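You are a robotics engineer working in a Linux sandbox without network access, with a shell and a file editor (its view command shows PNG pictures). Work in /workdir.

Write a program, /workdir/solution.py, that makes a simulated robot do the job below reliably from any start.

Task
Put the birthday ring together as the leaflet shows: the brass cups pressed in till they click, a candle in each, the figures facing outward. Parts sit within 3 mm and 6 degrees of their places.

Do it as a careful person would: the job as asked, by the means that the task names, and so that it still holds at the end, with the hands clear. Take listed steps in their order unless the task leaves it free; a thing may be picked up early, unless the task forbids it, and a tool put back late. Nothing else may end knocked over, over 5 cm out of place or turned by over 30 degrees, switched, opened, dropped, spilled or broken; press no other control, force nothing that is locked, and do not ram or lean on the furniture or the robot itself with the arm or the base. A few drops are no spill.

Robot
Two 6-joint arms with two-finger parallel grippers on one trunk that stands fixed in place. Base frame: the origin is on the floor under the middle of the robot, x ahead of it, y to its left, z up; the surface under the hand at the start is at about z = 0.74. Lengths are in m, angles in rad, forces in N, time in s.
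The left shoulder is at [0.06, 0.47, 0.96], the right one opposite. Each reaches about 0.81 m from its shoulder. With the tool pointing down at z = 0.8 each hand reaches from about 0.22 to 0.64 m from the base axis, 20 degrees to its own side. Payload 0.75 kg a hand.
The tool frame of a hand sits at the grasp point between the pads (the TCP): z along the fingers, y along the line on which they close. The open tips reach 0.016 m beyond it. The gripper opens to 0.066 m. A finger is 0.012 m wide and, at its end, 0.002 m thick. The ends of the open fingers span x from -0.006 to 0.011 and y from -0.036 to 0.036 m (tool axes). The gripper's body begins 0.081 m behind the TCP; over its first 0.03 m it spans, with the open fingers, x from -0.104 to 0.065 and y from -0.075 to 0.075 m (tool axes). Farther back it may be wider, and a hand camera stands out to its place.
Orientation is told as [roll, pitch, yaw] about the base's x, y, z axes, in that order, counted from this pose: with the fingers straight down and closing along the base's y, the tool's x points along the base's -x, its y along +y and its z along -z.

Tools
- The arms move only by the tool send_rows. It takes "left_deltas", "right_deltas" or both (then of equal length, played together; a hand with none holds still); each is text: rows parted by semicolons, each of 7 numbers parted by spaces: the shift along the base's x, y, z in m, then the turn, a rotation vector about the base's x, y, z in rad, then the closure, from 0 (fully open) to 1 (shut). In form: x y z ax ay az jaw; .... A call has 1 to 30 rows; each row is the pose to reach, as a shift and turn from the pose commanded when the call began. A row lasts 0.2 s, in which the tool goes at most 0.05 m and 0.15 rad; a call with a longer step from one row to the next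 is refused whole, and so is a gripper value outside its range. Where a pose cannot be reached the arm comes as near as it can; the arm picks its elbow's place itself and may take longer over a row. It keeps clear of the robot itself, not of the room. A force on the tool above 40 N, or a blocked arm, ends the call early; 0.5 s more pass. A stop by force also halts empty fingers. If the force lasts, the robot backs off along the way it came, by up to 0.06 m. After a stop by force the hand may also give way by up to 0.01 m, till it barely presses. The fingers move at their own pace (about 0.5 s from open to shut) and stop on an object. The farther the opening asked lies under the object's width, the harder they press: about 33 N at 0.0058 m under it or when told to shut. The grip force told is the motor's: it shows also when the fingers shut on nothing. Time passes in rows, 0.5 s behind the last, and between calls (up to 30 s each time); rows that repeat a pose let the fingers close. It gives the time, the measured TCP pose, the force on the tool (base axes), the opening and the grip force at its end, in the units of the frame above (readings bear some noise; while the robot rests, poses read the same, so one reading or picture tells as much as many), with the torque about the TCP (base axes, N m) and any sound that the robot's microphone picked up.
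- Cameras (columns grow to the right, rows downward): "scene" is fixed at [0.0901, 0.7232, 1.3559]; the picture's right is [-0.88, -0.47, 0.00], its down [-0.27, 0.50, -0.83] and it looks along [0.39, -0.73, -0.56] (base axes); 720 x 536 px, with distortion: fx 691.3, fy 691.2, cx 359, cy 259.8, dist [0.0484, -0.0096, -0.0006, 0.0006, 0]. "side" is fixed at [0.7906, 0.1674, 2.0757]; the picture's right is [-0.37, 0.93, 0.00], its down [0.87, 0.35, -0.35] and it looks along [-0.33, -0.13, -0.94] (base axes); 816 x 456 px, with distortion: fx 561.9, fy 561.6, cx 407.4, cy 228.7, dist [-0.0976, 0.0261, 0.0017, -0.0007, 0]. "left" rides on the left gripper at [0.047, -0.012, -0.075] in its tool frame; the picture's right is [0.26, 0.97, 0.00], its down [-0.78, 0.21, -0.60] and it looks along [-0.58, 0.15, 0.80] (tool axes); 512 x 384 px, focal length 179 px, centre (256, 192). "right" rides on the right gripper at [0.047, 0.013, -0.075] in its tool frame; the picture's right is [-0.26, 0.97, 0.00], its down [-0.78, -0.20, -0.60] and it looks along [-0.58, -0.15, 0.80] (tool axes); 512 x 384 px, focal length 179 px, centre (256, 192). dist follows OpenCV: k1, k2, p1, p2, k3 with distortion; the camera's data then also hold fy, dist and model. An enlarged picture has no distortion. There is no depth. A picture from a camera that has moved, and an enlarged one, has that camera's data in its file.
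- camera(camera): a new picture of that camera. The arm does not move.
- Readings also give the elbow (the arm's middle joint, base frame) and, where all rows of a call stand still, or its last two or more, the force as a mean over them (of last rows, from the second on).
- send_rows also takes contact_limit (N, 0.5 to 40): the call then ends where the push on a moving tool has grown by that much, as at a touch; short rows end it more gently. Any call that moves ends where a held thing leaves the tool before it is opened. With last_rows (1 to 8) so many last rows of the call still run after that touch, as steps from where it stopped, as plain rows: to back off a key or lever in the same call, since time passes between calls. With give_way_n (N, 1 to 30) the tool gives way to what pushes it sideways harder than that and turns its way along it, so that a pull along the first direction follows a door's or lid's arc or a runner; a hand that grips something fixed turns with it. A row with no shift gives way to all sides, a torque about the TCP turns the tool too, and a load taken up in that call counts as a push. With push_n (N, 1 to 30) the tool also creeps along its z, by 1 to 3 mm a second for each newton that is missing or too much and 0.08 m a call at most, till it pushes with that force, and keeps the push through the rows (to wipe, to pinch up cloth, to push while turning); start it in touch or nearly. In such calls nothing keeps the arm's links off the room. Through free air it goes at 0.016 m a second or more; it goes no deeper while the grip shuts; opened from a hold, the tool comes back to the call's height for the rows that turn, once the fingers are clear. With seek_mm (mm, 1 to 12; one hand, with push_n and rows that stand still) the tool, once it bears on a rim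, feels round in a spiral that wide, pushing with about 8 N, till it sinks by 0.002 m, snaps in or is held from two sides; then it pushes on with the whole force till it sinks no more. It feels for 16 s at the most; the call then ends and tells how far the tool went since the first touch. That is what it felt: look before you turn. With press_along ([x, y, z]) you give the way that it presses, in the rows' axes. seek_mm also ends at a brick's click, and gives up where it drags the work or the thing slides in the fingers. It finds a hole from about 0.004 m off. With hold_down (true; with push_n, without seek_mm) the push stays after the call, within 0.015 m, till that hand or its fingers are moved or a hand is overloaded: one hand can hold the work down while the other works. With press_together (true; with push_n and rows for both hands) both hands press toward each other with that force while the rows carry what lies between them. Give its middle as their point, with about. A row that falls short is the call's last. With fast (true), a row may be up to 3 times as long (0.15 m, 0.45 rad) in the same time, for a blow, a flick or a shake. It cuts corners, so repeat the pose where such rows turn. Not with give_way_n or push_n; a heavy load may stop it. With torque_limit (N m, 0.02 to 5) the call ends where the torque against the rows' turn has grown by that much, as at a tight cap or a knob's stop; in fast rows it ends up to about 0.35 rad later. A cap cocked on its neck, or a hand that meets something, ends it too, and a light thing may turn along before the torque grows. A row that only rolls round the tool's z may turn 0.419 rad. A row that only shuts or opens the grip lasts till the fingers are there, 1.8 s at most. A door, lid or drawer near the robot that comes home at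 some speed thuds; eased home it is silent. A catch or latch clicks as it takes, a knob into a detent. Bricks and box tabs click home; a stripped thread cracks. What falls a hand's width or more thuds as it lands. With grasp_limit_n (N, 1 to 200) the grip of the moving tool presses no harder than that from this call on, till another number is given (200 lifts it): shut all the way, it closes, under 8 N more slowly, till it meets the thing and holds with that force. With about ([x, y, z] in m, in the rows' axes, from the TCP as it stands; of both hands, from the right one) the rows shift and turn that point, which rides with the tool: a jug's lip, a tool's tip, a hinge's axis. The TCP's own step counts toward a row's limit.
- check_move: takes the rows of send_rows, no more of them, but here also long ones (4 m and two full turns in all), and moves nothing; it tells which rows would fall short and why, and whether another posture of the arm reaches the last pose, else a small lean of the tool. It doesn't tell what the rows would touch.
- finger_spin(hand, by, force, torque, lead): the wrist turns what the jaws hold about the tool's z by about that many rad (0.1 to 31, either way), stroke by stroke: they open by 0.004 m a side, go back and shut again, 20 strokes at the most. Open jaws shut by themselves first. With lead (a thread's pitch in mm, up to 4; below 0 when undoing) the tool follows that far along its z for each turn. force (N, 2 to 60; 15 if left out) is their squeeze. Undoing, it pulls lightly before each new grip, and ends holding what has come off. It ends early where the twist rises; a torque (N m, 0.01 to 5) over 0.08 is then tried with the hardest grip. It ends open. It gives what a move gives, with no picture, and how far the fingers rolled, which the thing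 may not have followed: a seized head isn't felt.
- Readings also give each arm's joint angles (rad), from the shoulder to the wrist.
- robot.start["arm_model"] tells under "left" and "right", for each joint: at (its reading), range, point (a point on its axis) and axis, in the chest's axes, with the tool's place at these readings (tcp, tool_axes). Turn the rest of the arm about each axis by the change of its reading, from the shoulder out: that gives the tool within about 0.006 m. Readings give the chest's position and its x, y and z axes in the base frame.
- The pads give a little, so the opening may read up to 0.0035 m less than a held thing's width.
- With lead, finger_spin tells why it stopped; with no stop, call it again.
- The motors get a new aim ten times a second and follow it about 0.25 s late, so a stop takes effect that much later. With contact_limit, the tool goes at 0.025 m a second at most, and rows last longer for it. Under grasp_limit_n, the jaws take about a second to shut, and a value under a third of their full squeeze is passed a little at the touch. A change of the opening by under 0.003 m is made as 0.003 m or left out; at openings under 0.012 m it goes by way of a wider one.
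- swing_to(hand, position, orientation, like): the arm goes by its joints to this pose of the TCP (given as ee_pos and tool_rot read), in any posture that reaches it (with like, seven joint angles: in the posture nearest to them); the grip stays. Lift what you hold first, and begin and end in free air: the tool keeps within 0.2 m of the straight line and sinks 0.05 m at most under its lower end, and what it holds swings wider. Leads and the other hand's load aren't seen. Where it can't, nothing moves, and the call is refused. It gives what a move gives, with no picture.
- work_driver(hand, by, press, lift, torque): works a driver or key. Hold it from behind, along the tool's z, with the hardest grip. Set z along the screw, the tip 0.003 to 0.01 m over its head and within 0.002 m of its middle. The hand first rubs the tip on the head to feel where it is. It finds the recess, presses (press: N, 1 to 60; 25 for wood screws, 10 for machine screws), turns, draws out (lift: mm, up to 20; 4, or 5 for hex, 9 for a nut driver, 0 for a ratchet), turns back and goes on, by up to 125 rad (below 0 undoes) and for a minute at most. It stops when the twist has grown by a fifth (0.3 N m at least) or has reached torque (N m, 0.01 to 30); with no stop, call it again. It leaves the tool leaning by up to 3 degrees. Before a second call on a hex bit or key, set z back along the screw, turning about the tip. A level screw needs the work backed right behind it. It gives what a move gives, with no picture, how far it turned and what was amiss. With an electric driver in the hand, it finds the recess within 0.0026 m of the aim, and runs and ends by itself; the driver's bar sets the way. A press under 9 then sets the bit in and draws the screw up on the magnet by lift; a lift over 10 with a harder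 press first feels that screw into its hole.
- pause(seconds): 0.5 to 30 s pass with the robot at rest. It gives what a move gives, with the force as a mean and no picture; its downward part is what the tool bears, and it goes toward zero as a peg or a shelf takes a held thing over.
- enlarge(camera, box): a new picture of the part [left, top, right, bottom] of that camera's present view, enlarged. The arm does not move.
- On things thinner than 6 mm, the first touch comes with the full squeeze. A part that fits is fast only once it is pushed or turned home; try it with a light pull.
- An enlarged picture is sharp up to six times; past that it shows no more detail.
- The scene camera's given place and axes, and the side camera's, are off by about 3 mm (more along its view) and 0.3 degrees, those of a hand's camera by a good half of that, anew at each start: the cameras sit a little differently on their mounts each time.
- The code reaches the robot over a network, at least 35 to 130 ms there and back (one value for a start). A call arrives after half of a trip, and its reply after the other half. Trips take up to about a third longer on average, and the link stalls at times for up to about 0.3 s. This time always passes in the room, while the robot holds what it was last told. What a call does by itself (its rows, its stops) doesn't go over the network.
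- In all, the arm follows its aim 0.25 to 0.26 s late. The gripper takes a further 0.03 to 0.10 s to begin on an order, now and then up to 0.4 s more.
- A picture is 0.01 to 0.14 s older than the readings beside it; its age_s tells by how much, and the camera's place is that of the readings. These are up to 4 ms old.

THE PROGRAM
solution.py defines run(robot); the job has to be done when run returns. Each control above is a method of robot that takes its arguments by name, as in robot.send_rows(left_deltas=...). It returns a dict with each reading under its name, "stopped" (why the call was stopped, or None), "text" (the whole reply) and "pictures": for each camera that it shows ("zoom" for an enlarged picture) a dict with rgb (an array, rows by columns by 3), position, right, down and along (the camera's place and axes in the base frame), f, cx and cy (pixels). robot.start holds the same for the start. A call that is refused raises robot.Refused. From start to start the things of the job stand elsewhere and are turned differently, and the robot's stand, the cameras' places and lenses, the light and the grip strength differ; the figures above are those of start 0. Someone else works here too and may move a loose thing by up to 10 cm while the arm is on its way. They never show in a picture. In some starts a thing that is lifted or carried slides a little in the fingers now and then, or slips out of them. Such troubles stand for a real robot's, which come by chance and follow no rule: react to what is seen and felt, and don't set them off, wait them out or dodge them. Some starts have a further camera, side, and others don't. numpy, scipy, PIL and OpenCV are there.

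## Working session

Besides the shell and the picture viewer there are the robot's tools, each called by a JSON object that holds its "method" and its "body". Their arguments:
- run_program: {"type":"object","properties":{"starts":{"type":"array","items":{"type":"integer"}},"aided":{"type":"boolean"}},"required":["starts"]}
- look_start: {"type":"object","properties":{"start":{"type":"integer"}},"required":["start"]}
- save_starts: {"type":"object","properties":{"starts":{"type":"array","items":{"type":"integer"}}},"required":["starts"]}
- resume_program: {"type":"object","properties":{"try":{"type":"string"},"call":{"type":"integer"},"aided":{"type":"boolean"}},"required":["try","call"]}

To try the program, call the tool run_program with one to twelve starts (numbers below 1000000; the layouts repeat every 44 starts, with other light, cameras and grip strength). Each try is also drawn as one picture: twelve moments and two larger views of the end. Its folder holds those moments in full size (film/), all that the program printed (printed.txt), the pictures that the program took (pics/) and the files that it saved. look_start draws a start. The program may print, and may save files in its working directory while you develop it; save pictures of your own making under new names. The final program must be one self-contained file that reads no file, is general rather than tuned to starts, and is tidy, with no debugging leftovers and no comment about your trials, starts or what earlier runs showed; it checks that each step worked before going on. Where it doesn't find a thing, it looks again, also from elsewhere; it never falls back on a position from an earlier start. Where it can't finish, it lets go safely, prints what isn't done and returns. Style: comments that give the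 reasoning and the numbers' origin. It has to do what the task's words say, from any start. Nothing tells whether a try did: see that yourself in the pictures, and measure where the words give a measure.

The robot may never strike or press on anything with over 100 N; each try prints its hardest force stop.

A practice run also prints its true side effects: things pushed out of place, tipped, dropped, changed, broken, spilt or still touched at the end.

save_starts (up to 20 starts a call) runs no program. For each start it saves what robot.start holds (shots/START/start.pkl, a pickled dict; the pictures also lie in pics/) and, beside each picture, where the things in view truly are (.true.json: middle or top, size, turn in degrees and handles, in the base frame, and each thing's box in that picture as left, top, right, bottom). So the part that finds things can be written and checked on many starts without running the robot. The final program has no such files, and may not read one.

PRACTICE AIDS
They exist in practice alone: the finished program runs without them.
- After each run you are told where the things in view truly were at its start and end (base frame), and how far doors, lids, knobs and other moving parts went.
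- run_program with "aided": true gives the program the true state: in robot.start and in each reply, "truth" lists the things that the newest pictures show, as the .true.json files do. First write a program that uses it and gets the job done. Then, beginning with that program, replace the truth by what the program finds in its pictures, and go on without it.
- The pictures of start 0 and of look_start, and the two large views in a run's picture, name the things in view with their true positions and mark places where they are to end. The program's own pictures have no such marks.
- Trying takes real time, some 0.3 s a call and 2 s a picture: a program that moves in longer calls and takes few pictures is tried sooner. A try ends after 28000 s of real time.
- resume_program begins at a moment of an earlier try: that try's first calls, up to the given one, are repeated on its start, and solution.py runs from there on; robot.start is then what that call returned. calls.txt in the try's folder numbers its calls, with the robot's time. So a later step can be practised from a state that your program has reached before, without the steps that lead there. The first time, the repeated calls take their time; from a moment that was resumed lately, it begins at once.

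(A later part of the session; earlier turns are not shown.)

{"method": "run_program", "body": {"starts": [308,310,313,318,322,324,328,332,337,341,345,350]}}

```text
start 308: the program ran to its end; ended at 2298 s after 1672 calls; force stops 3, the hardest at 40 N; side effects: none; picture: runs/058_start308/film.png
truly, at the start (base frame, m): ring quarter middle [0.537, 0.026, 0.749], turned -174.0 degrees; ring quarter middle [0.508, 0.255, 0.749], turned -63.0 degrees; ring quarter middle [0.338, -0.029, 0.749], turned 105.0 degrees; ring quarter middle [0.32, 0.249, 0.749], turned 37.0 degrees; birthday candle middle [0.562, -0.109, 0.785], turned 180.0 degrees; birthday candle middle [0.562, -0.148, 0.785], turned 180.0 degrees; birthday candle middle [0.562, -0.187, 0.785], turned 180.0 degrees; birthday candle middle [0.562, -0.226, 0.785], turned 180.0 degrees; birthday candle middle [0.562, -0.265, 0.785], turned 180.0 degrees; heart figure middle [0.348, -0.146, 0.764], turned 26.0 degrees; flower figure middle [0.517, -0.357, 0.768], turned 3.0 degrees; five figure middle [0.476, -0.051, 0.771], turned -64.0 degrees; brass candle cup middle [0.44, 0.129, 0.752], turned 69.0 degrees; brass candle cup middle [0.364, 0.139, 0.752], turned -6.0 degrees; brass candle cup middle [0.271, -0.258, 0.752], turned 144.0 degrees; brass candle cup middle [0.371, -0.336, 0.752], turned -170.0 degrees
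truly, at the end (base frame, m): ring quarter middle [0.368, -0.031, 0.749], turned 168.0 degrees; ring quarter middle [0.456, 0.025, 0.749], turned -102.0 degrees; ring quarter middle [0.622, 0.27, 0.749], turned 142.0 degrees; ring quarter middle [0.32, 0.249, 0.749], turned 37.0 degrees; birthday candle middle [0.337, -0.027, 0.798], turned -118.0 degrees; birthday candle middle [0.451, -0.007, 0.798], turned 160.0 degrees; birthday candle middle [0.465, 0.056, 0.798], turned -81.0 degrees; birthday candle middle [0.563, -0.224, 0.785], turned 179.0 degrees; birthday candle middle [0.563, -0.263, 0.785], turned 179.0 degrees; heart figure middle [0.348, -0.146, 0.764], turned 26.0 degrees; flower figure middle [0.399, -0.04, 0.775], turned 9.0 degrees; five figure middle [0.275, -0.085, 0.771], turned -90.0 degrees; brass candle cup middle [0.451, -0.006, 0.761], turned -141.0 degrees; brass candle cup middle [0.434, 0.1, 0.75], turned -119.0 degrees; brass candle cup middle [0.337, -0.027, 0.761], turned -154.0 degrees; brass candle cup middle [0.371, -0.336, 0.752], turned -170.0 degrees
Looking again, since the green quarter slipped out of the fingers.
Looking again, since the green quarter does not go in.
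Looking again, since the green quarter does not go in.
Looking again, since the green quarter does not go in.
Looking again, since the green quarter is not where it was.
Looking again, since the green quarter is not where it was.
Looking again, since the green quarter is not where it was.
Looking again, since the left arm was stopped: a row fell short.
Looking again, since the left arm was stopped: a row fell short.
Looking again, since the green quarter is not where it was.
Looking again, since the left arm was stopped: a row fell short.
Looking again, since the yellow quarter does not go in.
Looking again, since the left arm was stopped: stopped in row 4 (left hand): the force on the tool passed its limit at 40 N (the readings are from after the stop); the commanded pose is now the measured one.
Looking again, since the left arm was stopped: stopped in row 4 (left hand): the force on the tool passed its limit at 40 N (the readings are from after the stop); the commanded pose is now the measured one.
Looking again, since the cup is not where it was.
Not done: the yellow quarter.
Not done: the red quarter.
Not done: a cup in the yellow quarter.
Not done: a cup in the red quarter.
Not done: a candle in the yellow quarter.
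Not done: a candle in the red quarter.
Not done: a five in the yellow quarter.
Not done: a heart in the red quarter.

start 310: the program ran to its end; ended at 892 s after 611 calls; force stops 0; side effects: none; picture: runs/058_start310/film.png
truly, at the start (base frame, m): ring quarter middle [0.488, 0.066, 0.749], turned 72.0 degrees; ring quarter middle [0.489, 0.255, 0.749], turned -99.0 degrees; ring quarter middle [0.261, 0.211, 0.749], turned -95.0 degrees; ring quarter middle [0.356, 0.298, 0.749], turned 87.0 degrees; birthday candle middle [0.513, -0.056, 0.785], turned 171.0 degrees; birthday candle middle [0.506, -0.095, 0.785], turned 171.0 degrees; birthday candle middle [0.5, -0.133, 0.785], turned 171.0 degrees; birthday candle middle [0.494, -0.172, 0.785], turned 171.0 degrees; birthday candle middle [0.488, -0.21, 0.785], turned 171.0 degrees; heart figure middle [0.233, -0.234, 0.764], turned 130.0 degrees; flower figure middle [0.3, 0.083, 0.768], turned 138.0 degrees; five figure middle [0.253, -0.061, 0.771], turned 129.0 degrees; brass candle cup middle [0.39, 0.141, 0.752], turned -30.0 degrees; brass candle cup middle [0.399, -0.017, 0.752], turned 20.0 degrees; brass candle cup middle [0.29, -0.236, 0.752], turned -57.0 degrees; brass candle cup middle [0.332, -0.101, 0.752], turned -81.0 degrees
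truly, at the end (base frame, m): ring quarter middle [0.274, -0.032, 0.749], turned 150.0 degrees; ring quarter middle [0.375, -0.005, 0.749], turned -120.0 degrees; ring quarter middle [0.349, 0.096, 0.749], turned -30.0 degrees; ring quarter middle [0.248, 0.069, 0.749], turned 60.0 degrees; birthday candle middle [0.246, -0.018, 0.798], turned 172.0 degrees; birthday candle middle [0.361, -0.034, 0.798], turned 151.0 degrees; birthday candle middle [0.393, 0.021, 0.798], turned 150.0 degrees; birthday candle middle [0.323, 0.114, 0.798], turned -59.0 degrees; birthday candle middle [0.261, 0.097, 0.798], turned -153.0 degrees; heart figure middle [0.23, 0.042, 0.771], turned -98.0 degrees; flower figure middle [0.3, -0.05, 0.775], turned 173.0 degrees; five figure middle [0.378, 0.082, 0.778], turned 127.0 degrees; brass candle cup middle [0.393, 0.021, 0.761], turned 168.0 degrees; brass candle cup middle [0.361, -0.034, 0.761], turned 29.0 degrees; brass candle cup middle [0.261, 0.097, 0.761], turned 175.0 degrees; brass candle cup middle [0.245, -0.018, 0.761], turned -118.0 degrees

start 313: the program ran to its end; ended at 1029 s after 688 calls; force stops 0; side effects: none; picture: runs/058_start313/film.png
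truly, at the start (base frame, m): ring quarter middle [0.539, 0.066, 0.749], turned -88.0 degrees; ring quarter middle [0.55, 0.373, 0.749], turned -177.0 degrees; ring quarter middle [0.339, 0.066, 0.749], turned 6.0 degrees; ring quarter middle [0.386, 0.228, 0.749], turned -114.0 degrees; birthday candle middle [0.544, -0.059, 0.785], turned -166.0 degrees; birthday candle middle [0.553, -0.097, 0.785], turned -166.0 degrees; birthday candle middle [0.562, -0.135, 0.785], turned -166.0 degrees; birthday candle middle [0.572, -0.173, 0.785], turned -166.0 degrees; birthday candle middle [0.581, -0.211, 0.785], turned -166.0 degrees; heart figure middle [0.314, -0.225, 0.764], turned -34.0 degrees; flower figure middle [0.538, 0.212, 0.768], turned 70.0 degrees; five figure middle [0.656, -0.218, 0.771], turned 66.0 degrees; brass candle cup middle [0.33, -0.139, 0.752], turned 41.0 degrees; brass candle cup middle [0.283, 0.158, 0.752], turned 93.0 degrees; brass candle cup middle [0.399, -0.069, 0.752], turned 8.0 degrees; brass candle cup middle [0.272, -0.108, 0.752], turned -110.0 degrees
truly, at the end (base frame, m): ring quarter middle [0.275, 0.037, 0.749], turned 90.0 degrees; ring quarter middle [0.348, -0.037, 0.749], turned 180.0 degrees; ring quarter middle [0.423, 0.037, 0.749], turned -90.0 degrees; ring quarter middle [0.349, 0.11, 0.749], turned 0.0 degrees; birthday candle middle [0.273, 0.068, 0.798], turned -101.0 degrees; birthday candle middle [0.317, -0.039, 0.798], turned -9.0 degrees; birthday candle middle [0.38, -0.04, 0.798], turned -23.0 degrees; birthday candle middle [0.426, 0.069, 0.798], turned -84.0 degrees; birthday candle middle [0.381, 0.113, 0.798], turned -142.0 degrees; heart figure middle [0.318, 0.112, 0.771], turned 22.0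 degrees; flower figure middle [0.273, 0.005, 0.775], turned 112.0 degrees; five figure middle [0.425, 0.005, 0.778], turned 68.0 degrees; brass candle cup middle [0.38, -0.04, 0.761], turned 46.0 degrees; brass candle cup middle [0.273, 0.068, 0.761], turned 72.0 degrees; brass candle cup middle [0.425, 0.068, 0.761], turned -134.0 degrees; brass candle cup middle [0.317, -0.04, 0.761], turned -107.0 degrees
Looking again, since the blue quarter slipped out of the fingers.
Looking again, since the red quarter is not where it was.

start 318: the program ran to its end; ended at 2535 s after 1516 calls; force stops 0; side effects: none; picture: runs/058_start318/film.png
truly, at the start (base frame, m): ring quarter middle [0.518, 0.095, 0.749], turned -62.0 degrees; ring quarter middle [0.534, 0.281, 0.749], turned 5.0 degrees; ring quarter middle [0.342, 0.025, 0.749], turned 150.0 degrees; ring quarter middle [0.372, 0.257, 0.749], turned -57.0 degrees; birthday candle middle [0.559, -0.135, 0.785], turned -175.0 degrees; birthday candle middle [0.562, -0.174, 0.785], turned -175.0 degrees; birthday candle middle [0.566, -0.212, 0.785], turned -175.0 degrees; birthday candle middle [0.569, -0.251, 0.785], turned -175.0 degrees; birthday candle middle [0.573, -0.29, 0.785], turned -175.0 degrees; heart figure middle [0.722, -0.274, 0.764], turned 148.0 degrees; flower figure middle [0.39, -0.278, 0.749], turned -83.0 degrees; five figure middle [0.362, -0.141, 0.771], turned 3.0 degrees; brass candle cup middle [0.486, -0.064, 0.752], turned 70.0 degrees; brass candle cup middle [0.287, -0.144, 0.752], turned 169.0 degrees; brass candle cup middle [0.33, -0.284, 0.752], turned 152.0 degrees; brass candle cup middle [0.252, -0.273, 0.752], turned 73.0 degrees
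truly, at the end (base frame, m): ring quarter middle [0.427, -0.022, 0.749], turned -119.0 degrees; ring quarter middle [0.398, 0.078, 0.749], turned -29.0 degrees; ring quarter middle [0.297, 0.05, 0.749], turned 61.0 degrees; ring quarter middle [0.326, -0.051, 0.749], turned 151.0 degrees; birthday candle middle [0.414, -0.051, 0.798], turned 160.0 degrees; birthday candle middle [0.427, 0.065, 0.798], turned -92.0 degrees; birthday candle middle [0.372, 0.095, 0.798], turned -115.0 degrees; birthday candle middle [0.28, 0.024, 0.798], turned 166.0 degrees; birthday candle middle [0.297, -0.038, 0.798], turned -124.0 degrees; heart figure middle [0.754, -0.256, 0.75], turned 92.0 degrees; flower figure middle [0.444, 0.004, 0.775], turned 84.0 degrees; five figure middle [0.311, 0.079, 0.778], turned -141.0 degrees; brass candle cup middle [0.414, -0.051, 0.761], turned 40.0 degrees; brass candle cup middle [0.427, 0.065, 0.761], turned -75.0 degrees; brass candle cup middle [0.297, -0.038, 0.761], turned -180.0 degrees; brass candle cup middle [0.28, 0.024, 0.761], turned -162.0 degrees
Looking again, since the yellow quarter slipped out of the fingers.
Looking again, since the heart cannot be made out in the fingers.
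Looking again, since no hand can bring the heart to its place.
Looking again, since no hand can bring the heart to its place.
Looking again, since no hand can bring the heart to its place.
Looking again, since no hand can bring the heart to its place.
Looking again, since no hand can bring the heart to its place.
Looking again, since no hand can bring the heart to its place.
Looking again, since no hand can bring the heart to its place.
Looking again, since no hand can bring the heart to its place.
Looking again, since no hand can bring the heart to its place.
Not done: a heart in the red quarter.

start 322: the program ran to its end; ended at 1025 s after 691 calls; force stops 0; side effects: none; picture: runs/058_start322/film.png
truly, at the start (base frame, m): ring quarter middle [0.561, 0.022, 0.749], turned -3.0 degrees; ring quarter middle [0.586, 0.234, 0.749], turned 102.0 degrees; ring quarter middle [0.36, 0.163, 0.749], turned -121.0 degrees; ring quarter middle [0.485, 0.254, 0.749], turned -86.0 degrees; birthday candle middle [0.585, -0.115, 0.785], turned -168.0 degrees; birthday candle middle [0.593, -0.153, 0.785], turned -168.0 degrees; birthday candle middle [0.602, -0.191, 0.785], turned -168.0 degrees; birthday candle middle [0.61, -0.229, 0.785], turned -168.0 degrees; birthday candle middle [0.618, -0.267, 0.785], turned -168.0 degrees; heart figure middle [0.335, -0.087, 0.764], turned 87.0 degrees; flower figure middle [0.444, -0.038, 0.768], turned -165.0 degrees; five figure middle [0.434, -0.225, 0.771], turned -43.0 degrees; brass candle cup middle [0.459, -0.284, 0.752], turned -75.0 degrees; brass candle cup middle [0.392, -0.312, 0.752], turned -17.0 degrees; brass candle cup middle [0.563, 0.117, 0.752], turned -138.0 degrees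; brass candle cup middle [0.34, -0.216, 0.752], turned 168.0 degrees
truly, at the end (base frame, m): ring quarter middle [0.364, 0.002, 0.749], turned 31.0 degrees; ring quarter middle [0.339, -0.099, 0.749], turned 121.0 degrees; ring quarter middle [0.44, -0.124, 0.749], turned -149.0 degrees; ring quarter middle [0.466, -0.023, 0.749], turned -59.0 degrees; birthday candle middle [0.39, 0.021, 0.798], turned -53.0 degrees; birthday candle middle [0.321, -0.073, 0.798], turned 21.0 degrees; birthday candle middle [0.353, -0.127, 0.798], turned -100.0 degrees; birthday candle middle [0.469, -0.11, 0.798], turned -114.0 degrees; birthday candle middle [0.485, -0.049, 0.798], turned -131.0 degrees; heart figure middle [0.452, 0.005, 0.771], turned -37.0 degrees; flower figure middle [0.336, -0.012, 0.775], turned -127.0 degrees; five figure middle [0.415, -0.142, 0.778], turned 9.0 degrees; brass candle cup middle [0.469, -0.11, 0.761], turned -9.0 degrees; brass candle cup middle [0.484, -0.049, 0.761], turned -144.0 degrees; brass candle cup middle [0.39, 0.021, 0.761], turned -100.0 degrees; brass candle cup middle [0.353, -0.127, 0.761], turned 160.0 degrees
Looking again, since the green quarter slipped out of the fingers.
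Looking again, since the green quarter slipped out of the fingers.

start 324: the program ran to its end; ended at 987 s after 644 calls; force stops 0; side effects: none; picture: runs/058_start324/film.png
truly, at the start (base frame, m): ring quarter middle [0.497, 0.093, 0.749], turned 168.0 degrees; ring quarter middle [0.605, 0.294, 0.749], turned 92.0 degrees; ring quarter middle [0.369, 0.278, 0.749], turned -93.0 degrees; ring quarter middle [0.489, 0.314, 0.749], turned -75.0 degrees; birthday candle middle [0.621, -0.106, 0.785], turned 175.0 degrees; birthday candle middle [0.617, -0.145, 0.785], turned 175.0 degrees; birthday candle middle [0.614, -0.184, 0.785], turned 175.0 degrees; birthday candle middle [0.611, -0.223, 0.785], turned 175.0 degrees; birthday candle middle [0.608, -0.262, 0.785], turned 175.0 degrees; heart figure middle [0.424, -0.008, 0.764], turned 151.0 degrees; flower figure middle [0.346, -0.19, 0.768], turned 134.0 degrees; five figure middle [0.534, -0.018, 0.771], turned 42.0 degrees; brass candle cup middle [0.356, 0.038, 0.752], turned 2.0 degrees; brass candle cup middle [0.483, 0.201, 0.752], turned -103.0 degrees; brass candle cup middle [0.406, -0.265, 0.752], turned 160.0 degrees; brass candle cup middle [0.308, -0.25, 0.752], turned 127.0 degrees
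truly, at the end (base frame, m): ring quarter middle [0.4, 0.07, 0.749], turned 0.0 degrees; ring quarter middle [0.326, -0.004, 0.749], turned 90.0 degrees; ring quarter middle [0.4, -0.078, 0.749], turned -180.0 degrees; ring quarter middle [0.474, -0.004, 0.749], turned -90.0 degrees; birthday candle middle [0.432, 0.072, 0.798], turned -163.0 degrees; birthday candle middle [0.323, 0.028, 0.798], turned -41.0 degrees; birthday candle middle [0.324, -0.035, 0.798], turned -11.0 degrees; birthday candle middle [0.431, -0.08, 0.798], turned -99.0 degrees; birthday candle middle [0.476, -0.035, 0.798], turned -148.0 degrees; heart figure middle [0.476, 0.028, 0.771], turned -67.0 degrees; flower figure middle [0.368, 0.072, 0.775], turned -158.0 degrees; five figure middle [0.368, -0.08, 0.778], turned -25.0 degrees; brass candle cup middle [0.476, -0.035, 0.761], turned -137.0 degrees; brass candle cup middle [0.431, 0.072, 0.761], turned -106.0 degrees; brass candle cup middle [0.431, -0.08, 0.761], turned -178.0 degrees; brass candle cup middle [0.324, -0.035, 0.761], turned 148.0 degrees

start 328: the program ran to its end; ended at 976 s after 645 calls; force stops 0; side effects: none; picture: runs/058_start328/film.png
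truly, at the start (base frame, m): ring quarter middle [0.465, 0.083, 0.749], turned 21.0 degrees; ring quarter middle [0.484, 0.303, 0.749], turned 83.0 degrees; ring quarter middle [0.287, 0.289, 0.749], turned 107.0 degrees; ring quarter middle [0.272, 0.079, 0.749], turned 135.0 degrees; birthday candle middle [0.486, -0.126, 0.785], turned -167.0 degrees; birthday candle middle [0.495, -0.164, 0.785], turned -167.0 degrees; birthday candle middle [0.504, -0.202, 0.785], turned -167.0 degrees; birthday candle middle [0.513, -0.24, 0.785], turned -167.0 degrees; birthday candle middle [0.522, -0.278, 0.785], turned -167.0 degrees; heart figure middle [0.241, -0.204, 0.764], turned -57.0 degrees; flower figure middle [0.398, 0.184, 0.768], turned -105.0 degrees; five figure middle [0.543, -0.004, 0.771], turned -156.0 degrees; brass candle cup middle [0.365, -0.201, 0.752], turned 32.0 degrees; brass candle cup middle [0.347, -0.128, 0.752], turned 41.0 degrees; brass candle cup middle [0.507, -0.062, 0.752], turned -178.0 degrees; brass candle cup middle [0.634, -0.197, 0.752], turned -73.0 degrees
truly, at the end (base frame, m): ring quarter middle [0.38, 0.083, 0.749], turned -63.0 degrees; ring quarter middle [0.281, 0.115, 0.749], turned 27.0 degrees; ring quarter middle [0.248, 0.017, 0.749], turned 116.0 degrees; ring quarter middle [0.347, -0.016, 0.749], turned -153.0 degrees; birthday candle middle [0.397, 0.056, 0.798], turned -71.0 degrees; birthday candle middle [0.308, 0.132, 0.798], turned -36.0 degrees; birthday candle middle [0.252, 0.103, 0.798], turned -68.0 degrees; birthday candle middle [0.26, -0.012, 0.798], turned 153.0 degrees; birthday candle middle [0.32, -0.033, 0.798], turned -132.0 degrees; heart figure middle [0.376, -0.004, 0.771],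 turned -130.0 degrees; flower figure middle [0.368, 0.112, 0.775], turned -42.0 degrees; five figure middle [0.232, 0.044, 0.778], turned -86.0 degrees; brass candle cup middle [0.26, -0.013, 0.761], turned 89.0 degrees; brass candle cup middle [0.308, 0.132, 0.761], turned -167.0 degrees; brass candle cup middle [0.252, 0.103, 0.761], turned -151.0 degrees; brass candle cup middle [0.32, -0.033, 0.761], turned -173.0 degrees
Looking again, since the red quarter is not where it was.

start 332: the program ran to its end; ended at 997 s after 642 calls; force stops 0; side effects: none; picture: runs/058_start332/film.png
truly, at the start (base frame, m): ring quarter middle [0.56, -0.003, 0.749], turned 44.0 degrees; ring quarter middle [0.613, 0.18, 0.749], turned -107.0 degrees; ring quarter middle [0.39, -0.031, 0.749], turned -40.0 degrees; ring quarter middle [0.394, 0.157, 0.749], turned -85.0 degrees; birthday candle middle [0.622, -0.177, 0.785], turned -175.0 degrees; birthday candle middle [0.625, -0.216, 0.785], turned -175.0 degrees; birthday candle middle [0.629, -0.255, 0.785], turned -175.0 degrees; birthday candle middle [0.632, -0.293, 0.785], turned -175.0 degrees; birthday candle middle [0.636, -0.332, 0.785], turned -175.0 degrees; heart figure middle [0.57, -0.279, 0.75], turned 70.0 degrees; flower figure middle [0.522, -0.124, 0.768], turned -96.0 degrees; five figure middle [0.398, -0.187, 0.771], turned -4.0 degrees; brass candle cup middle [0.382, -0.241, 0.752], turned 49.0 degrees; brass candle cup middle [0.443, -0.151, 0.752], turned -64.0 degrees; brass candle cup middle [0.445, -0.218, 0.752], turned 75.0 degrees; brass candle cup middle [0.335, -0.173, 0.752], turned 30.0 degrees
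truly, at the end (base frame, m): ring quarter middle [0.336, -0.067, 0.749], turned 121.0 degrees; ring quarter middle [0.437, -0.093, 0.749], turned -149.0 degrees; ring quarter middle [0.462, 0.009, 0.749], turned -60.0 degrees; ring quarter middle [0.362, 0.035, 0.749], turned 31.0 degrees; birthday candle middle [0.318, -0.041, 0.798], turned -2.0 degrees; birthday candle middle [0.411, -0.111, 0.798], turned -8.0 degrees; birthday candle middle [0.465, -0.079, 0.798], turned -33.0 degrees; birthday candle middle [0.449, 0.037, 0.798], turned -99.0 degrees; birthday candle middle [0.387, 0.054, 0.798], turned -137.0 degrees; heart figure middle [0.333, 0.021, 0.771], turned -127.0 degrees; flower figure middle [0.35, -0.095, 0.775], turned -37.0 degrees; five figure middle [0.481, -0.017, 0.778], turned 98.0 degrees; brass candle cup middle [0.449, 0.037, 0.761], turned -31.0 degrees; brass candle cup middle [0.411, -0.111, 0.761], turned -85.0 degrees; brass candle cup middle [0.465, -0.079, 0.761], turned 8.0 degrees; brass candle cup middle [0.318, -0.041, 0.761], turned 92.0 degrees
Looking again, since the green quarter is not where it was.

start 337: the program ran to its end; ended at 970 s after 654 calls; force stops 0; side effects: none; picture: runs/058_start337/film.png
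truly, at the start (base frame, m): ring quarter middle [0.47, -0.054, 0.749], turned 8.0 degrees; ring quarter middle [0.472, 0.058, 0.749], turned -16.0 degrees; ring quarter middle [0.234, 0.082, 0.749], turned -86.0 degrees; ring quarter middle [0.351, 0.221, 0.749], turned -177.0 degrees; birthday candle middle [0.505, -0.162, 0.785], turned -178.0 degrees; birthday candle middle [0.507, -0.201, 0.785], turned -178.0 degrees; birthday candle middle [0.508, -0.24, 0.785], turned -178.0 degrees; birthday candle middle [0.51, -0.279, 0.785], turned -178.0 degrees; birthday candle middle [0.512, -0.318, 0.785], turned -178.0 degrees; heart figure middle [0.225, -0.069, 0.764], turned 77.0 degrees; flower figure middle [0.276, -0.185, 0.768], turned -178.0 degrees; five figure middle [0.262, -0.244, 0.771], turned -142.0 degrees; brass candle cup middle [0.329, -0.176, 0.752], turned 16.0 degrees; brass candle cup middle [0.326, -0.249, 0.752], turned -173.0 degrees; brass candle cup middle [0.353, 0.134, 0.752], turned 42.0 degrees; brass candle cup middle [0.29, -0.069, 0.752], turned 5.0 degrees
truly, at the end (base frame, m): ring quarter middle [0.392, -0.091, 0.749], turned -147.0 degrees; ring quarter middle [0.414, 0.012, 0.749], turned -57.0 degrees; ring quarter middle [0.311, 0.034, 0.749], turned 33.0 degrees; ring quarter middle [0.29, -0.068, 0.749], turned 123.0 degrees; birthday candle middle [0.366, -0.11, 0.798], turned 145.0 degrees; birthday candle middle [0.433, -0.013, 0.798], turned -52.0 degrees; birthday candle middle [0.399, 0.04, 0.798], turned -77.0 degrees; birthday candle middle [0.284, 0.018, 0.798], turned 160.0 degrees; birthday candle middle [0.271, -0.043, 0.798], turned -124.0 degrees; heart figure middle [0.305, -0.096, 0.771], turned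 145.0 degrees; flower figure middle [0.42, -0.075, 0.775], turned -125.0 degrees; five figure middle [0.336, 0.053, 0.778], turned -169.0 degrees; brass candle cup middle [0.367, -0.11, 0.761], turned 53.0 degrees; brass candle cup middle [0.284, 0.019, 0.761], turned -88.0 degrees; brass candle cup middle [0.433, -0.013, 0.761], turned -145.0 degrees; brass candle cup middle [0.271, -0.043, 0.761], turned 48.0 degrees

start 341: the program ran to its end; ended at 837 s after 585 calls; force stops 1, the hardest at 40 N; side effects: none; picture: runs/058_start341/film.png
truly, at the start (base frame, m): ring quarter middle [0.415, -0.036, 0.749], turned 45.0 degrees; ring quarter middle [0.499, 0.125, 0.749], turned -23.0 degrees; ring quarter middle [0.323, 0.166, 0.749], turned -105.0 degrees; ring quarter middle [0.432, 0.288, 0.749], turned -81.0 degrees; birthday candle middle [0.569, -0.128, 0.785], turned 167.0 degrees; birthday candle middle [0.561, -0.166, 0.785], turned 167.0 degrees; birthday candle middle [0.552, -0.204, 0.785], turned 167.0 degrees; birthday candle middle [0.543, -0.242, 0.785], turned 167.0 degrees; birthday candle middle [0.534, -0.28, 0.785], turned 167.0 degrees; heart figure middle [0.286, -0.025, 0.764], turned -95.0 degrees; flower figure middle [0.36, -0.226, 0.768], turned -126.0 degrees; five figure middle [0.377, -0.327, 0.771], turned 114.0 degrees; brass candle cup middle [0.374, -0.166, 0.752], turned -69.0 degrees; brass candle cup middle [0.237, -0.013, 0.752], turned -24.0 degrees; brass candle cup middle [0.272, -0.161, 0.752], turned -13.0 degrees; brass candle cup middle [0.289, -0.239, 0.752], turned 87.0 degrees
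truly, at the end (base frame, m): ring quarter middle [0.431, -0.07, 0.749], turned -121.0 degrees; ring quarter middle [0.405, 0.031, 0.749], turned -30.0 degrees; ring quarter middle [0.303, 0.006, 0.749], turned 59.0 degrees; ring quarter middle [0.329, -0.095, 0.749], turned 149.0 degrees; birthday candle middle [0.417, -0.098, 0.798], turned 146.0 degrees; birthday candle middle [0.433, 0.018, 0.798], turned 145.0 degrees; birthday candle middle [0.379, 0.05, 0.798], turned -75.0 degrees; birthday candle middle [0.285, -0.02, 0.798], turned 156.0 degrees; birthday candle middle [0.301, -0.081, 0.798], turned -141.0 degrees; heart figure middle [0.355, -0.113, 0.771], turned 172.0 degrees; flower figure middle [0.449, -0.044, 0.775], turned -99.0 degrees; five figure middle [0.317, 0.034, 0.778], turned -142.0 degrees; brass candle cup middle [0.417, -0.098, 0.761], turned -87.0 degrees; brass candle cup middle [0.434, 0.018, 0.761], turned 74.0 degrees; brass candle cup middle [0.379, 0.05, 0.761], turned 138.0 degrees; brass candle cup middle [0.285, -0.02, 0.761], turned 105.0 degrees

start 345: the program ran to its end; ended at 980 s after 663 calls; force stops 0; side effects: none; picture: runs/058_start345/film.png
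truly, at the start (base frame, m): ring quarter middle [0.281, -0.272, 0.749], turned 2.0 degrees; ring quarter middle [0.492, 0.175, 0.749], turned -65.0 degrees; ring quarter middle [0.351, 0.188, 0.749], turned 83.0 degrees; ring quarter middle [0.353, 0.012, 0.749], turned -95.0 degrees; birthday candle middle [0.526, -0.208, 0.785], turned -179.0 degrees; birthday candle middle [0.527, -0.247, 0.785], turned -179.0 degrees; birthday candle middle [0.528, -0.286, 0.785], turned -179.0 degrees; birthday candle middle [0.529, -0.325, 0.785], turned -179.0 degrees; birthday candle middle [0.53, -0.364, 0.785], turned -179.0 degrees; heart figure middle [0.523, -0.142, 0.764], turned 103.0 degrees; flower figure middle [0.346, -0.122, 0.768], turned 12.0 degrees; five figure middle [0.457, -0.147, 0.771], turned -64.0 degrees; brass candle cup middle [0.267, 0.014, 0.752], turned 77.0 degrees; brass candle cup middle [0.233, 0.077, 0.752], turned -38.0 degrees; brass candle cup middle [0.453, -0.036, 0.752], turned 76.0 degrees; brass candle cup middle [0.543, -0.008, 0.752], turned -16.0 degrees
truly, at the end (base frame, m): ring quarter middle [0.375, -0.092, 0.749], turned -120.0 degrees; ring quarter middle [0.35, 0.01, 0.749], turned -31.0 degrees; ring quarter middle [0.248, -0.016, 0.749], turned 59.0 degrees; ring quarter middle [0.274, -0.117, 0.749], turned 149.0 degrees; birthday candle middle [0.361, -0.12, 0.798], turned 144.0 degrees; birthday candle middle [0.378, -0.004, 0.798], turned -53.0 degrees; birthday candle middle [0.324, 0.028, 0.798], turned -36.0 degrees; birthday candle middle [0.23, -0.042, 0.798], turned 108.0 degrees; birthday candle middle [0.246, -0.103, 0.798], turned -126.0 degrees; heart figure middle [0.3, -0.136, 0.771], turned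 172.0 degrees; flower figure middle [0.393, -0.066, 0.775], turned 82.0 degrees; five figure middle [0.263, 0.012, 0.778], turned -143.0 degrees; brass candle cup middle [0.23, -0.042, 0.761], turned 106.0 degrees; brass candle cup middle [0.324, 0.028, 0.761], turned 86.0 degrees; brass candle cup middle [0.378, -0.005, 0.761], turned 97.0 degrees; brass candle cup middle [0.246, -0.103, 0.761], turned -159.0 degrees
Looking again, since the red quarter slipped out of the fingers.
Looking again, since the red quarter is not where it was.

start 350: the program ran to its end; ended at 867 s after 628 calls; force stops 0; side effects: none; picture: runs/058_start350/film.png
truly, at the start (base frame, m): ring quarter middle [0.527, 0.035, 0.749], turned -37.0 degrees; ring quarter middle [0.529, 0.208, 0.749], turned -78.0 degrees; ring quarter middle [0.334, 0.227, 0.749], turned -85.0 degrees; ring quarter middle [0.428, 0.209, 0.749], turned -86.0 degrees; birthday candle middle [0.534, -0.174, 0.785], turned -171.0 degrees; birthday candle middle [0.541, -0.212, 0.785], turned -171.0 degrees; birthday candle middle [0.547, -0.251, 0.785], turned -171.0 degrees; birthday candle middle [0.553, -0.289, 0.785], turned -171.0 degrees; birthday candle middle [0.559, -0.328, 0.785], turned -171.0 degrees; heart figure middle [0.324, -0.182, 0.764], turned 106.0 degrees; flower figure middle [0.58, -0.08, 0.768], turned -163.0 degrees; five figure middle [0.691, -0.258, 0.771], turned 165.0 degrees; brass candle cup middle [0.351, 0.108, 0.752], turned 111.0 degrees; brass candle cup middle [0.298, 0.039, 0.752], turned 103.0 degrees; brass candle cup middle [0.396, -0.122, 0.752], turned -131.0 degrees; brass candle cup middle [0.364, -0.032, 0.752], turned -117.0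 degrees
truly, at the end (base frame, m): ring quarter middle [0.423, -0.036, 0.749], turned -92.0 degrees; ring quarter middle [0.351, 0.038, 0.749], turned 0.0 degrees; ring quarter middle [0.275, -0.035, 0.749], turned 89.0 degrees; ring quarter middle [0.348, -0.109, 0.749], turned 179.0 degrees; birthday candle middle [0.425, -0.068, 0.798], turned 153.0 degrees; birthday candle middle [0.383, 0.041, 0.798], turned -72.0 degrees; birthday candle middle [0.32, 0.041, 0.798], turned -29.0 degrees; birthday candle middle [0.272, -0.066, 0.798], turned 162.0 degrees; birthday candle middle [0.316, -0.112, 0.798], turned -129.0 degrees; heart figure middle [0.324, -0.182, 0.764], turned 106.0 degrees; flower figure middle [0.58, -0.08, 0.768], turned -163.0 degrees; five figure middle [0.679, -0.265, 0.771], turned 153.0 degrees; brass candle cup middle [0.383, 0.04, 0.761], turned 123.0 degrees; brass candle cup middle [0.272, -0.067, 0.761], turned 123.0 degrees; brass candle cup middle [0.316, -0.112, 0.761], turned -120.0 degrees; brass candle cup middle [0.32, 0.041, 0.761], turned -92.0 degrees
Looking again, since the cup is not where it was.
Looking again, since the five cannot be made out in the fingers.
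Giving up, since the right arm was stopped: a row fell short.
Not done: a five in the yellow quarter.
Not done: a flower in the blue quarter.
Not done: a heart in the red quarter.
```

```bash
cd /workdir
cat src/k_job.py
```

```text
from j_errand import *


# ---------------------------------------------------------------- the job

PATIENCE = 30                      # for one place: each move counts one, and three if it fails
SQUARE = 1.5 * MM                  # with the joints' other play, that keeps every part within 2.5 mm
SETBACKS = 25                      # after so many in all, more trying is likelier to do harm than good


class Place:
    """A place in the ring: the part that goes there, and its seat in the frame of the quarter that
    holds it. A place can be filled only after the one that it needs."""

    def __init__(self, kind, quarter=None, seat=None, needs=None):
        self.kind, self.quarter, self.seat, self.needs = kind, quarter, seat, needs or quarter
        self.thing, self.effort = None, 0

    def __str__(self):
        if self.kind in QUARTERS:
            return f"the {self.kind} quarter"
        return f"a {self.kind} in the {self.quarter.kind} quarter"

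    @property
    def filled(self):
        return self.thing is not None and self.thing.seated

    @property
    def done(self):
        return self.filled and (self.kind != "cup" or self.thing.clicked)

    def misfit(self, T, under):
        """How far a part at T is shifted and turned from its seat, with the quarter at under."""
        foot = pose(None, KNOB * (self.kind in QUARTERS))
        off = difference(T @ foot, under @ self.seat @ foot)
        yaw = {"cup": 0, "candle": 0, "flower": wrap(2 * off[5]) / 2, "heart": wrap(2 * off[5]) / 2}
        return norm(off[:3]), max(lean_of(T), abs(yaw.get(self.kind, off[5])))


def leaflet_places():
    """All places, in the order of the leaflet's steps."""
    quarters = [Place("blue")]
    for kind in QUARTERS[1:]:
        quarters.append(Place(kind, quarters[-1], NEXT_QUARTER))
    holes = [Place(kind, quarter, seat_in(hole, kind)) for quarter in quarters
             for hole, kind in enumerate(LEAFLET[quarter.kind])]
    cups = [hole for hole in holes if hole.kind == "cup"]
    candles = [Place("candle", cup.quarter, shifted(cup.seat, UP * (CUP_HEIGHT - DEPTH["candle"])), cup)
               for cup in cups]
    return quarters + cups + candles + [hole for kind in FIGURES for hole in holes if hole.kind == kind]


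class Job:
    """Does whichever of the leaflet's steps comes first among those that are not done."""

    def __init__(self, robot):
        self.world, self.places = World(robot), leaflet_places()
        self.site = self.errand = None
        self.force = 20.0          # what the last cup took
        self.shear = np.zeros(3)   # how far the ring was last seen out of square
        self.setbacks = 0

    def undone(self):
        return [place for place in self.places if not place.done]

    @property
    def ring(self):
        """The pose of the ring's centre: where its first quarter lies, or else as planned."""
        blue = self.places[0]
        return blue.thing.T @ pose(None, (0, -RING_RADIUS, 0)) if blue.filled else self.site

    def goal(self, place):
        if place.quarter is None:
            return quarter_places(self.ring)[0]
        return (place.quarter.thing.T if place.quarter.filled else self.goal(place.quarter)) @ place.seat

    def set_aside(self, thing):
        goal = next(self.goal(place) for place in self.places if place.kind == thing.kind and not place.filled)
        move = plan_move(self.world, thing, goal, keep_out=[*self.ring[:2, 3], 0.115, TABLE])
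        if move is None:
            return False
        errand = self.errand = Errand(self.world, thing, move)
        if errand.approach():
            errand.pick()
            errand.put_down(move.end)
        return True

    def unblock(self, thing, goal):
        """Move the loose part away that keeps the hands from a thing or from its goal, if one does."""
        world = self.world
        others = [other for other in world.things if not other.seated and other is not thing and other.kind != "candle"]
        for T in (thing.T, goal):
            others.sort(key=lambda other: norm(other.T[:2, 3] - T[:2, 3]))
            if np.isinf(Stand(world, thing.kind, T, world.room(thing)).costs.min()):
                for count in range(1, 4):
                    if np.isfinite(Stand(world, thing.kind, T, world.room(thing, *others[:count])).costs.min()):
                        if any(self.set_aside(other) for other in others[:count][::-1]):
                            return True
        return False

    def step(self, place):
        """One pick and place toward filling a place."""
        world = self.world
        if place.filled:
            return self.press(place)
        if place.kind in QUARTERS and any(self.set_aside(thing) for thing in in_the_way(world, self.ring)):
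            return
        goal = self.goal(place)
        loose = sorted((thing for thing in world.of_kind(place.kind) if not thing.seated),
                       key=lambda thing: norm(thing.T[:2, 3] - goal[:2, 3]))
        if not loose:
            raise Stuck(f"no {place.kind} is to be seen")
        if place.kind == "five":
            world.read_five(loose[0])
        # A part that is in its place already, as one that has dropped into it, is left there.
        off = difference(loose[0].T, goal) * [1, 1, 1, 0, 0, 0.05 * (place.kind in QUARTERS)]
        if norm(off) < 10 * MM and self.accept(place, loose[0]):
            return
        for thing in loose:
            move = plan_move(world, thing, goal)
            if move is not None:
                break
        else:
            if self.unblock(thing, goal):
                return
            move = plan_move(world, thing, goal, tight=True)
            if move is None:
                raise Stuck(f"no hand can bring the {thing} to its place")
        errand = self.errand = Errand(world, thing, move)
        if not errand.approach():
            return
        errand.pick()
        errand.arm.clicked = False
        if not move.final or place.quarter is None:
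            errand.put_down(move.end)
        elif place.kind == QUARTERS[-1]:
            errand.close_ring(place.quarter.thing, self.places[0].thing)
        elif place.kind in QUARTERS:
            errand.join(place.quarter.thing)
        else:
            errand.plug(place.quarter.thing, place.seat)
        thing.clicked = errand.arm.clicked
        if move.final and not self.accept(place, thing):
            raise Missing(thing, "does not sit right")

    def sits(self, place, thing, view):
        """Whether a picture shows a part in its seat. The joints and holes have half a millimetre
        of play, so a part that is not in lies far off; 4.5 mm covers the picture's error in depth."""
        try:
            under, T = self.world.measure(view, [place.quarter.thing, thing], 3 * MM)
        except Missing:
            return False
        shift, angle = place.misfit(T, under)
        return shift < (3 if place.kind in QUARTERS else 4.5) * MM and (angle < 4.5 * DEG or place.kind == "cup")

    def accept(self, place, thing):
        """Count a place as filled if a close picture shows the part in it."""
        if place.quarter is not None:
            foot = apply(thing.T, KNOB * (place.kind in QUARTERS))
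            outline = outline_of(thing.kind, thing.T)
            if place.kind in QUARTERS:
                outline = outline[norm(outline - foot) < 0.05]
            if not any(self.sits(place, thing, view) for view in self.world.close_looks(foot + UP * 0.02, outline)):
                return False
            if place.kind not in QUARTERS:
                thing.put(self.goal(place), place.quarter.thing)
        place.thing, thing.seated = thing, True
        return True

    def press(self, place):
        """Press a cup home by its rim with both fingertips, harder each time till it clicks."""
        world, cup = self.world, place.thing
        for room in (pressing_room(world.room(cup)), world.room(cup)):
            stand = pressing_stand(world, cup.T, room)
            if np.isfinite(stand.costs.min()):
                break
        else:
            if self.unblock(cup, cup.T):
                return
            raise Stuck("no hand can press a cup home")
        move = Move(world, stand, stand, True)
        arm, tool = move.arm, move.start @ move.grip.T
        tip = lowest_tip(tool)
        world.use(arm)
        arm.jaw = 1 - 18 * MM / OPEN

        def on_rim(T, height):
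            return shifted(tool, apply(T, UP * (CUP_HEIGHT + height)) - apply(tool, tip))

        for force in np.arange(self.force, 46, 6):
            world.travel(arm, on_rim(cup.T, 0.018))
            T, = world.measure(arm.close_view(outline_of("cup", cup.T), 0.03), [cup.base])
            arm.clicked = False
            if arm.dip(on_rim(T @ place.seat, 2 * MM), tip):
                arm.press(tip, force)
            arm.lift(0.018)
            if arm.clicked:
                cup.clicked, self.force = True, force
                return
        place.effort += PATIENCE // 3
        raise Trouble("a cup does not click home")

    def square(self):
        """Whatever is put into the ring may push it out of square, by up to 5 mm, as its joints have play.
        The yellow quarter is then drawn back along its chord; once candles stand round it, by its figure."""
        if not self.places[3].filled:
            return
        world, across = self.world, self.places[2].thing
        handle = next((five for five in world.of_kind("five") if five.seated), across)
        for draws_left in range(4, -1, -1):
            world.see_ring()
            goal = quarter_places(self.ring)[2]
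            self.shear = goal[:3, 0] * ((goal - across.T)[:3, 3] @ goal[:3, 0])
            stand = Stand(world, handle.kind, handle.T, world.room(handle))
            if norm(self.shear) < SQUARE or not draws_left or np.isinf(stand.costs.min()):
                return
            errand = self.errand = Errand(world, handle, Move(world, stand, stand, True))
            seat = handle.local
            if errand.approach():
                # A draw comes out a fifth too long on average, and scatters by a millimetre.
                errand.draw(0.8 * self.shear)
                handle.local = seat
                across.T = shifted(across.T, self.shear)

    def look_over(self):
        """See that nothing has come loose; each part has to show in its seat from one side at least.
        Cups that have clicked are fast."""
        doubtful = [place for place in self.places[1:] if place.filled and place.kind != "cup"]
        for view in self.world.look_round(self.ring[:2, 3]) if doubtful else ():
            doubtful = [place for place in doubtful if not self.sits(place, place.thing, view)]
            if not doubtful:
                return
        if doubtful:
            raise Missing(doubtful[0].thing, "is not to be seen in its place")

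    def review(self):
        """After a search: which of the quarters still lie joined, and on a site that will do.
        Once they carry something, they are not taken up again."""
        ring = self.world.ring
        if any(place.filled for place in self.places[4:]):
            return
        for place in self.places[1:4]:
            if place.filled:
                shift, _ = place.misfit(place.thing.T, place.quarter.thing.T)
                place.thing.seated = place.quarter.filled and shift < APART * 0.75
        if ring and len(self.world.ring) == 1:
            ring[0].seated = norm(difference(self.ring, self.site) * [1, 1, 0, 0, 0, 0.1]) < APART

    def recover(self, trouble):
        """Get the hand clear, and look for what is not where it was thought to be."""
        troubles = [trouble]
        for _ in range(3):
            try:
                if self.errand:
                    self.errand.give_up()
                self.errand = None
                for thing in {trouble.thing for trouble in troubles if isinstance(trouble, Missing)}:
                    if thing in self.world.things:
                        self.world.find_again(thing)
                if any(isinstance(trouble, Stuck) for trouble in troubles):
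                    self.world.survey()
                return self.review()
            except Trouble as again:
                troubles.append(again)
        raise troubles[-1]

    def attempt(self, action, *arguments):
        """Whether an action went through; if not, all is made ready for another go."""
        self.errand = None
        try:
            action(*arguments)
            return True
        except Trouble as trouble:
            print(f"Looking again, since {trouble}.")
            self.recover(trouble)
        self.setbacks += 1
        if self.setbacks == SETBACKS:
            raise Trouble("too much has gone wrong")
        return False

    def next_place(self):
        return next((place for place in self.undone() if place.effort < PATIENCE
                     and (place.needs is None or place.needs.filled)), None)

    def prepare(self):
        self.world.begin()
        for _ in range(2):
            self.site = plan_ring(self.world)
            if self.site is not None:
                return
            self.world.survey()
        raise Trouble("there is no room for the ring")

    def build(self):
        """The ring is squared when it has been closed, and again when it is full."""
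        for _ in range(3):
            while place := self.next_place():
                place.effort += 1 if self.attempt(self.step, place) else 3
                if place is self.places[3]:
                    self.attempt(self.square)
            if self.attempt(self.square) and self.attempt(self.look_over):
                return
        raise Trouble("the ring does not pass the last look")

    def withdraw(self):
        if self.errand and self.errand.held is not None:
            self.errand.abandon()
        with contextlib.suppress(Trouble):
            self.world.use(None)


def run(robot):
    job = Job(robot)
    try:
        job.prepare()
        job.build()
    except (Trouble, robot.Refused) as trouble:
        print(f"Giving up, since {trouble}.")
    job.withdraw()
    for place in job.undone():
        print(f"Not done: {place}{', which has not clicked' * place.filled}.")
    if norm(job.shear) > 2.5 * MM:
        print(f"Not done: the ring lies {norm(job.shear) / MM:.0f} mm out of square.")
```

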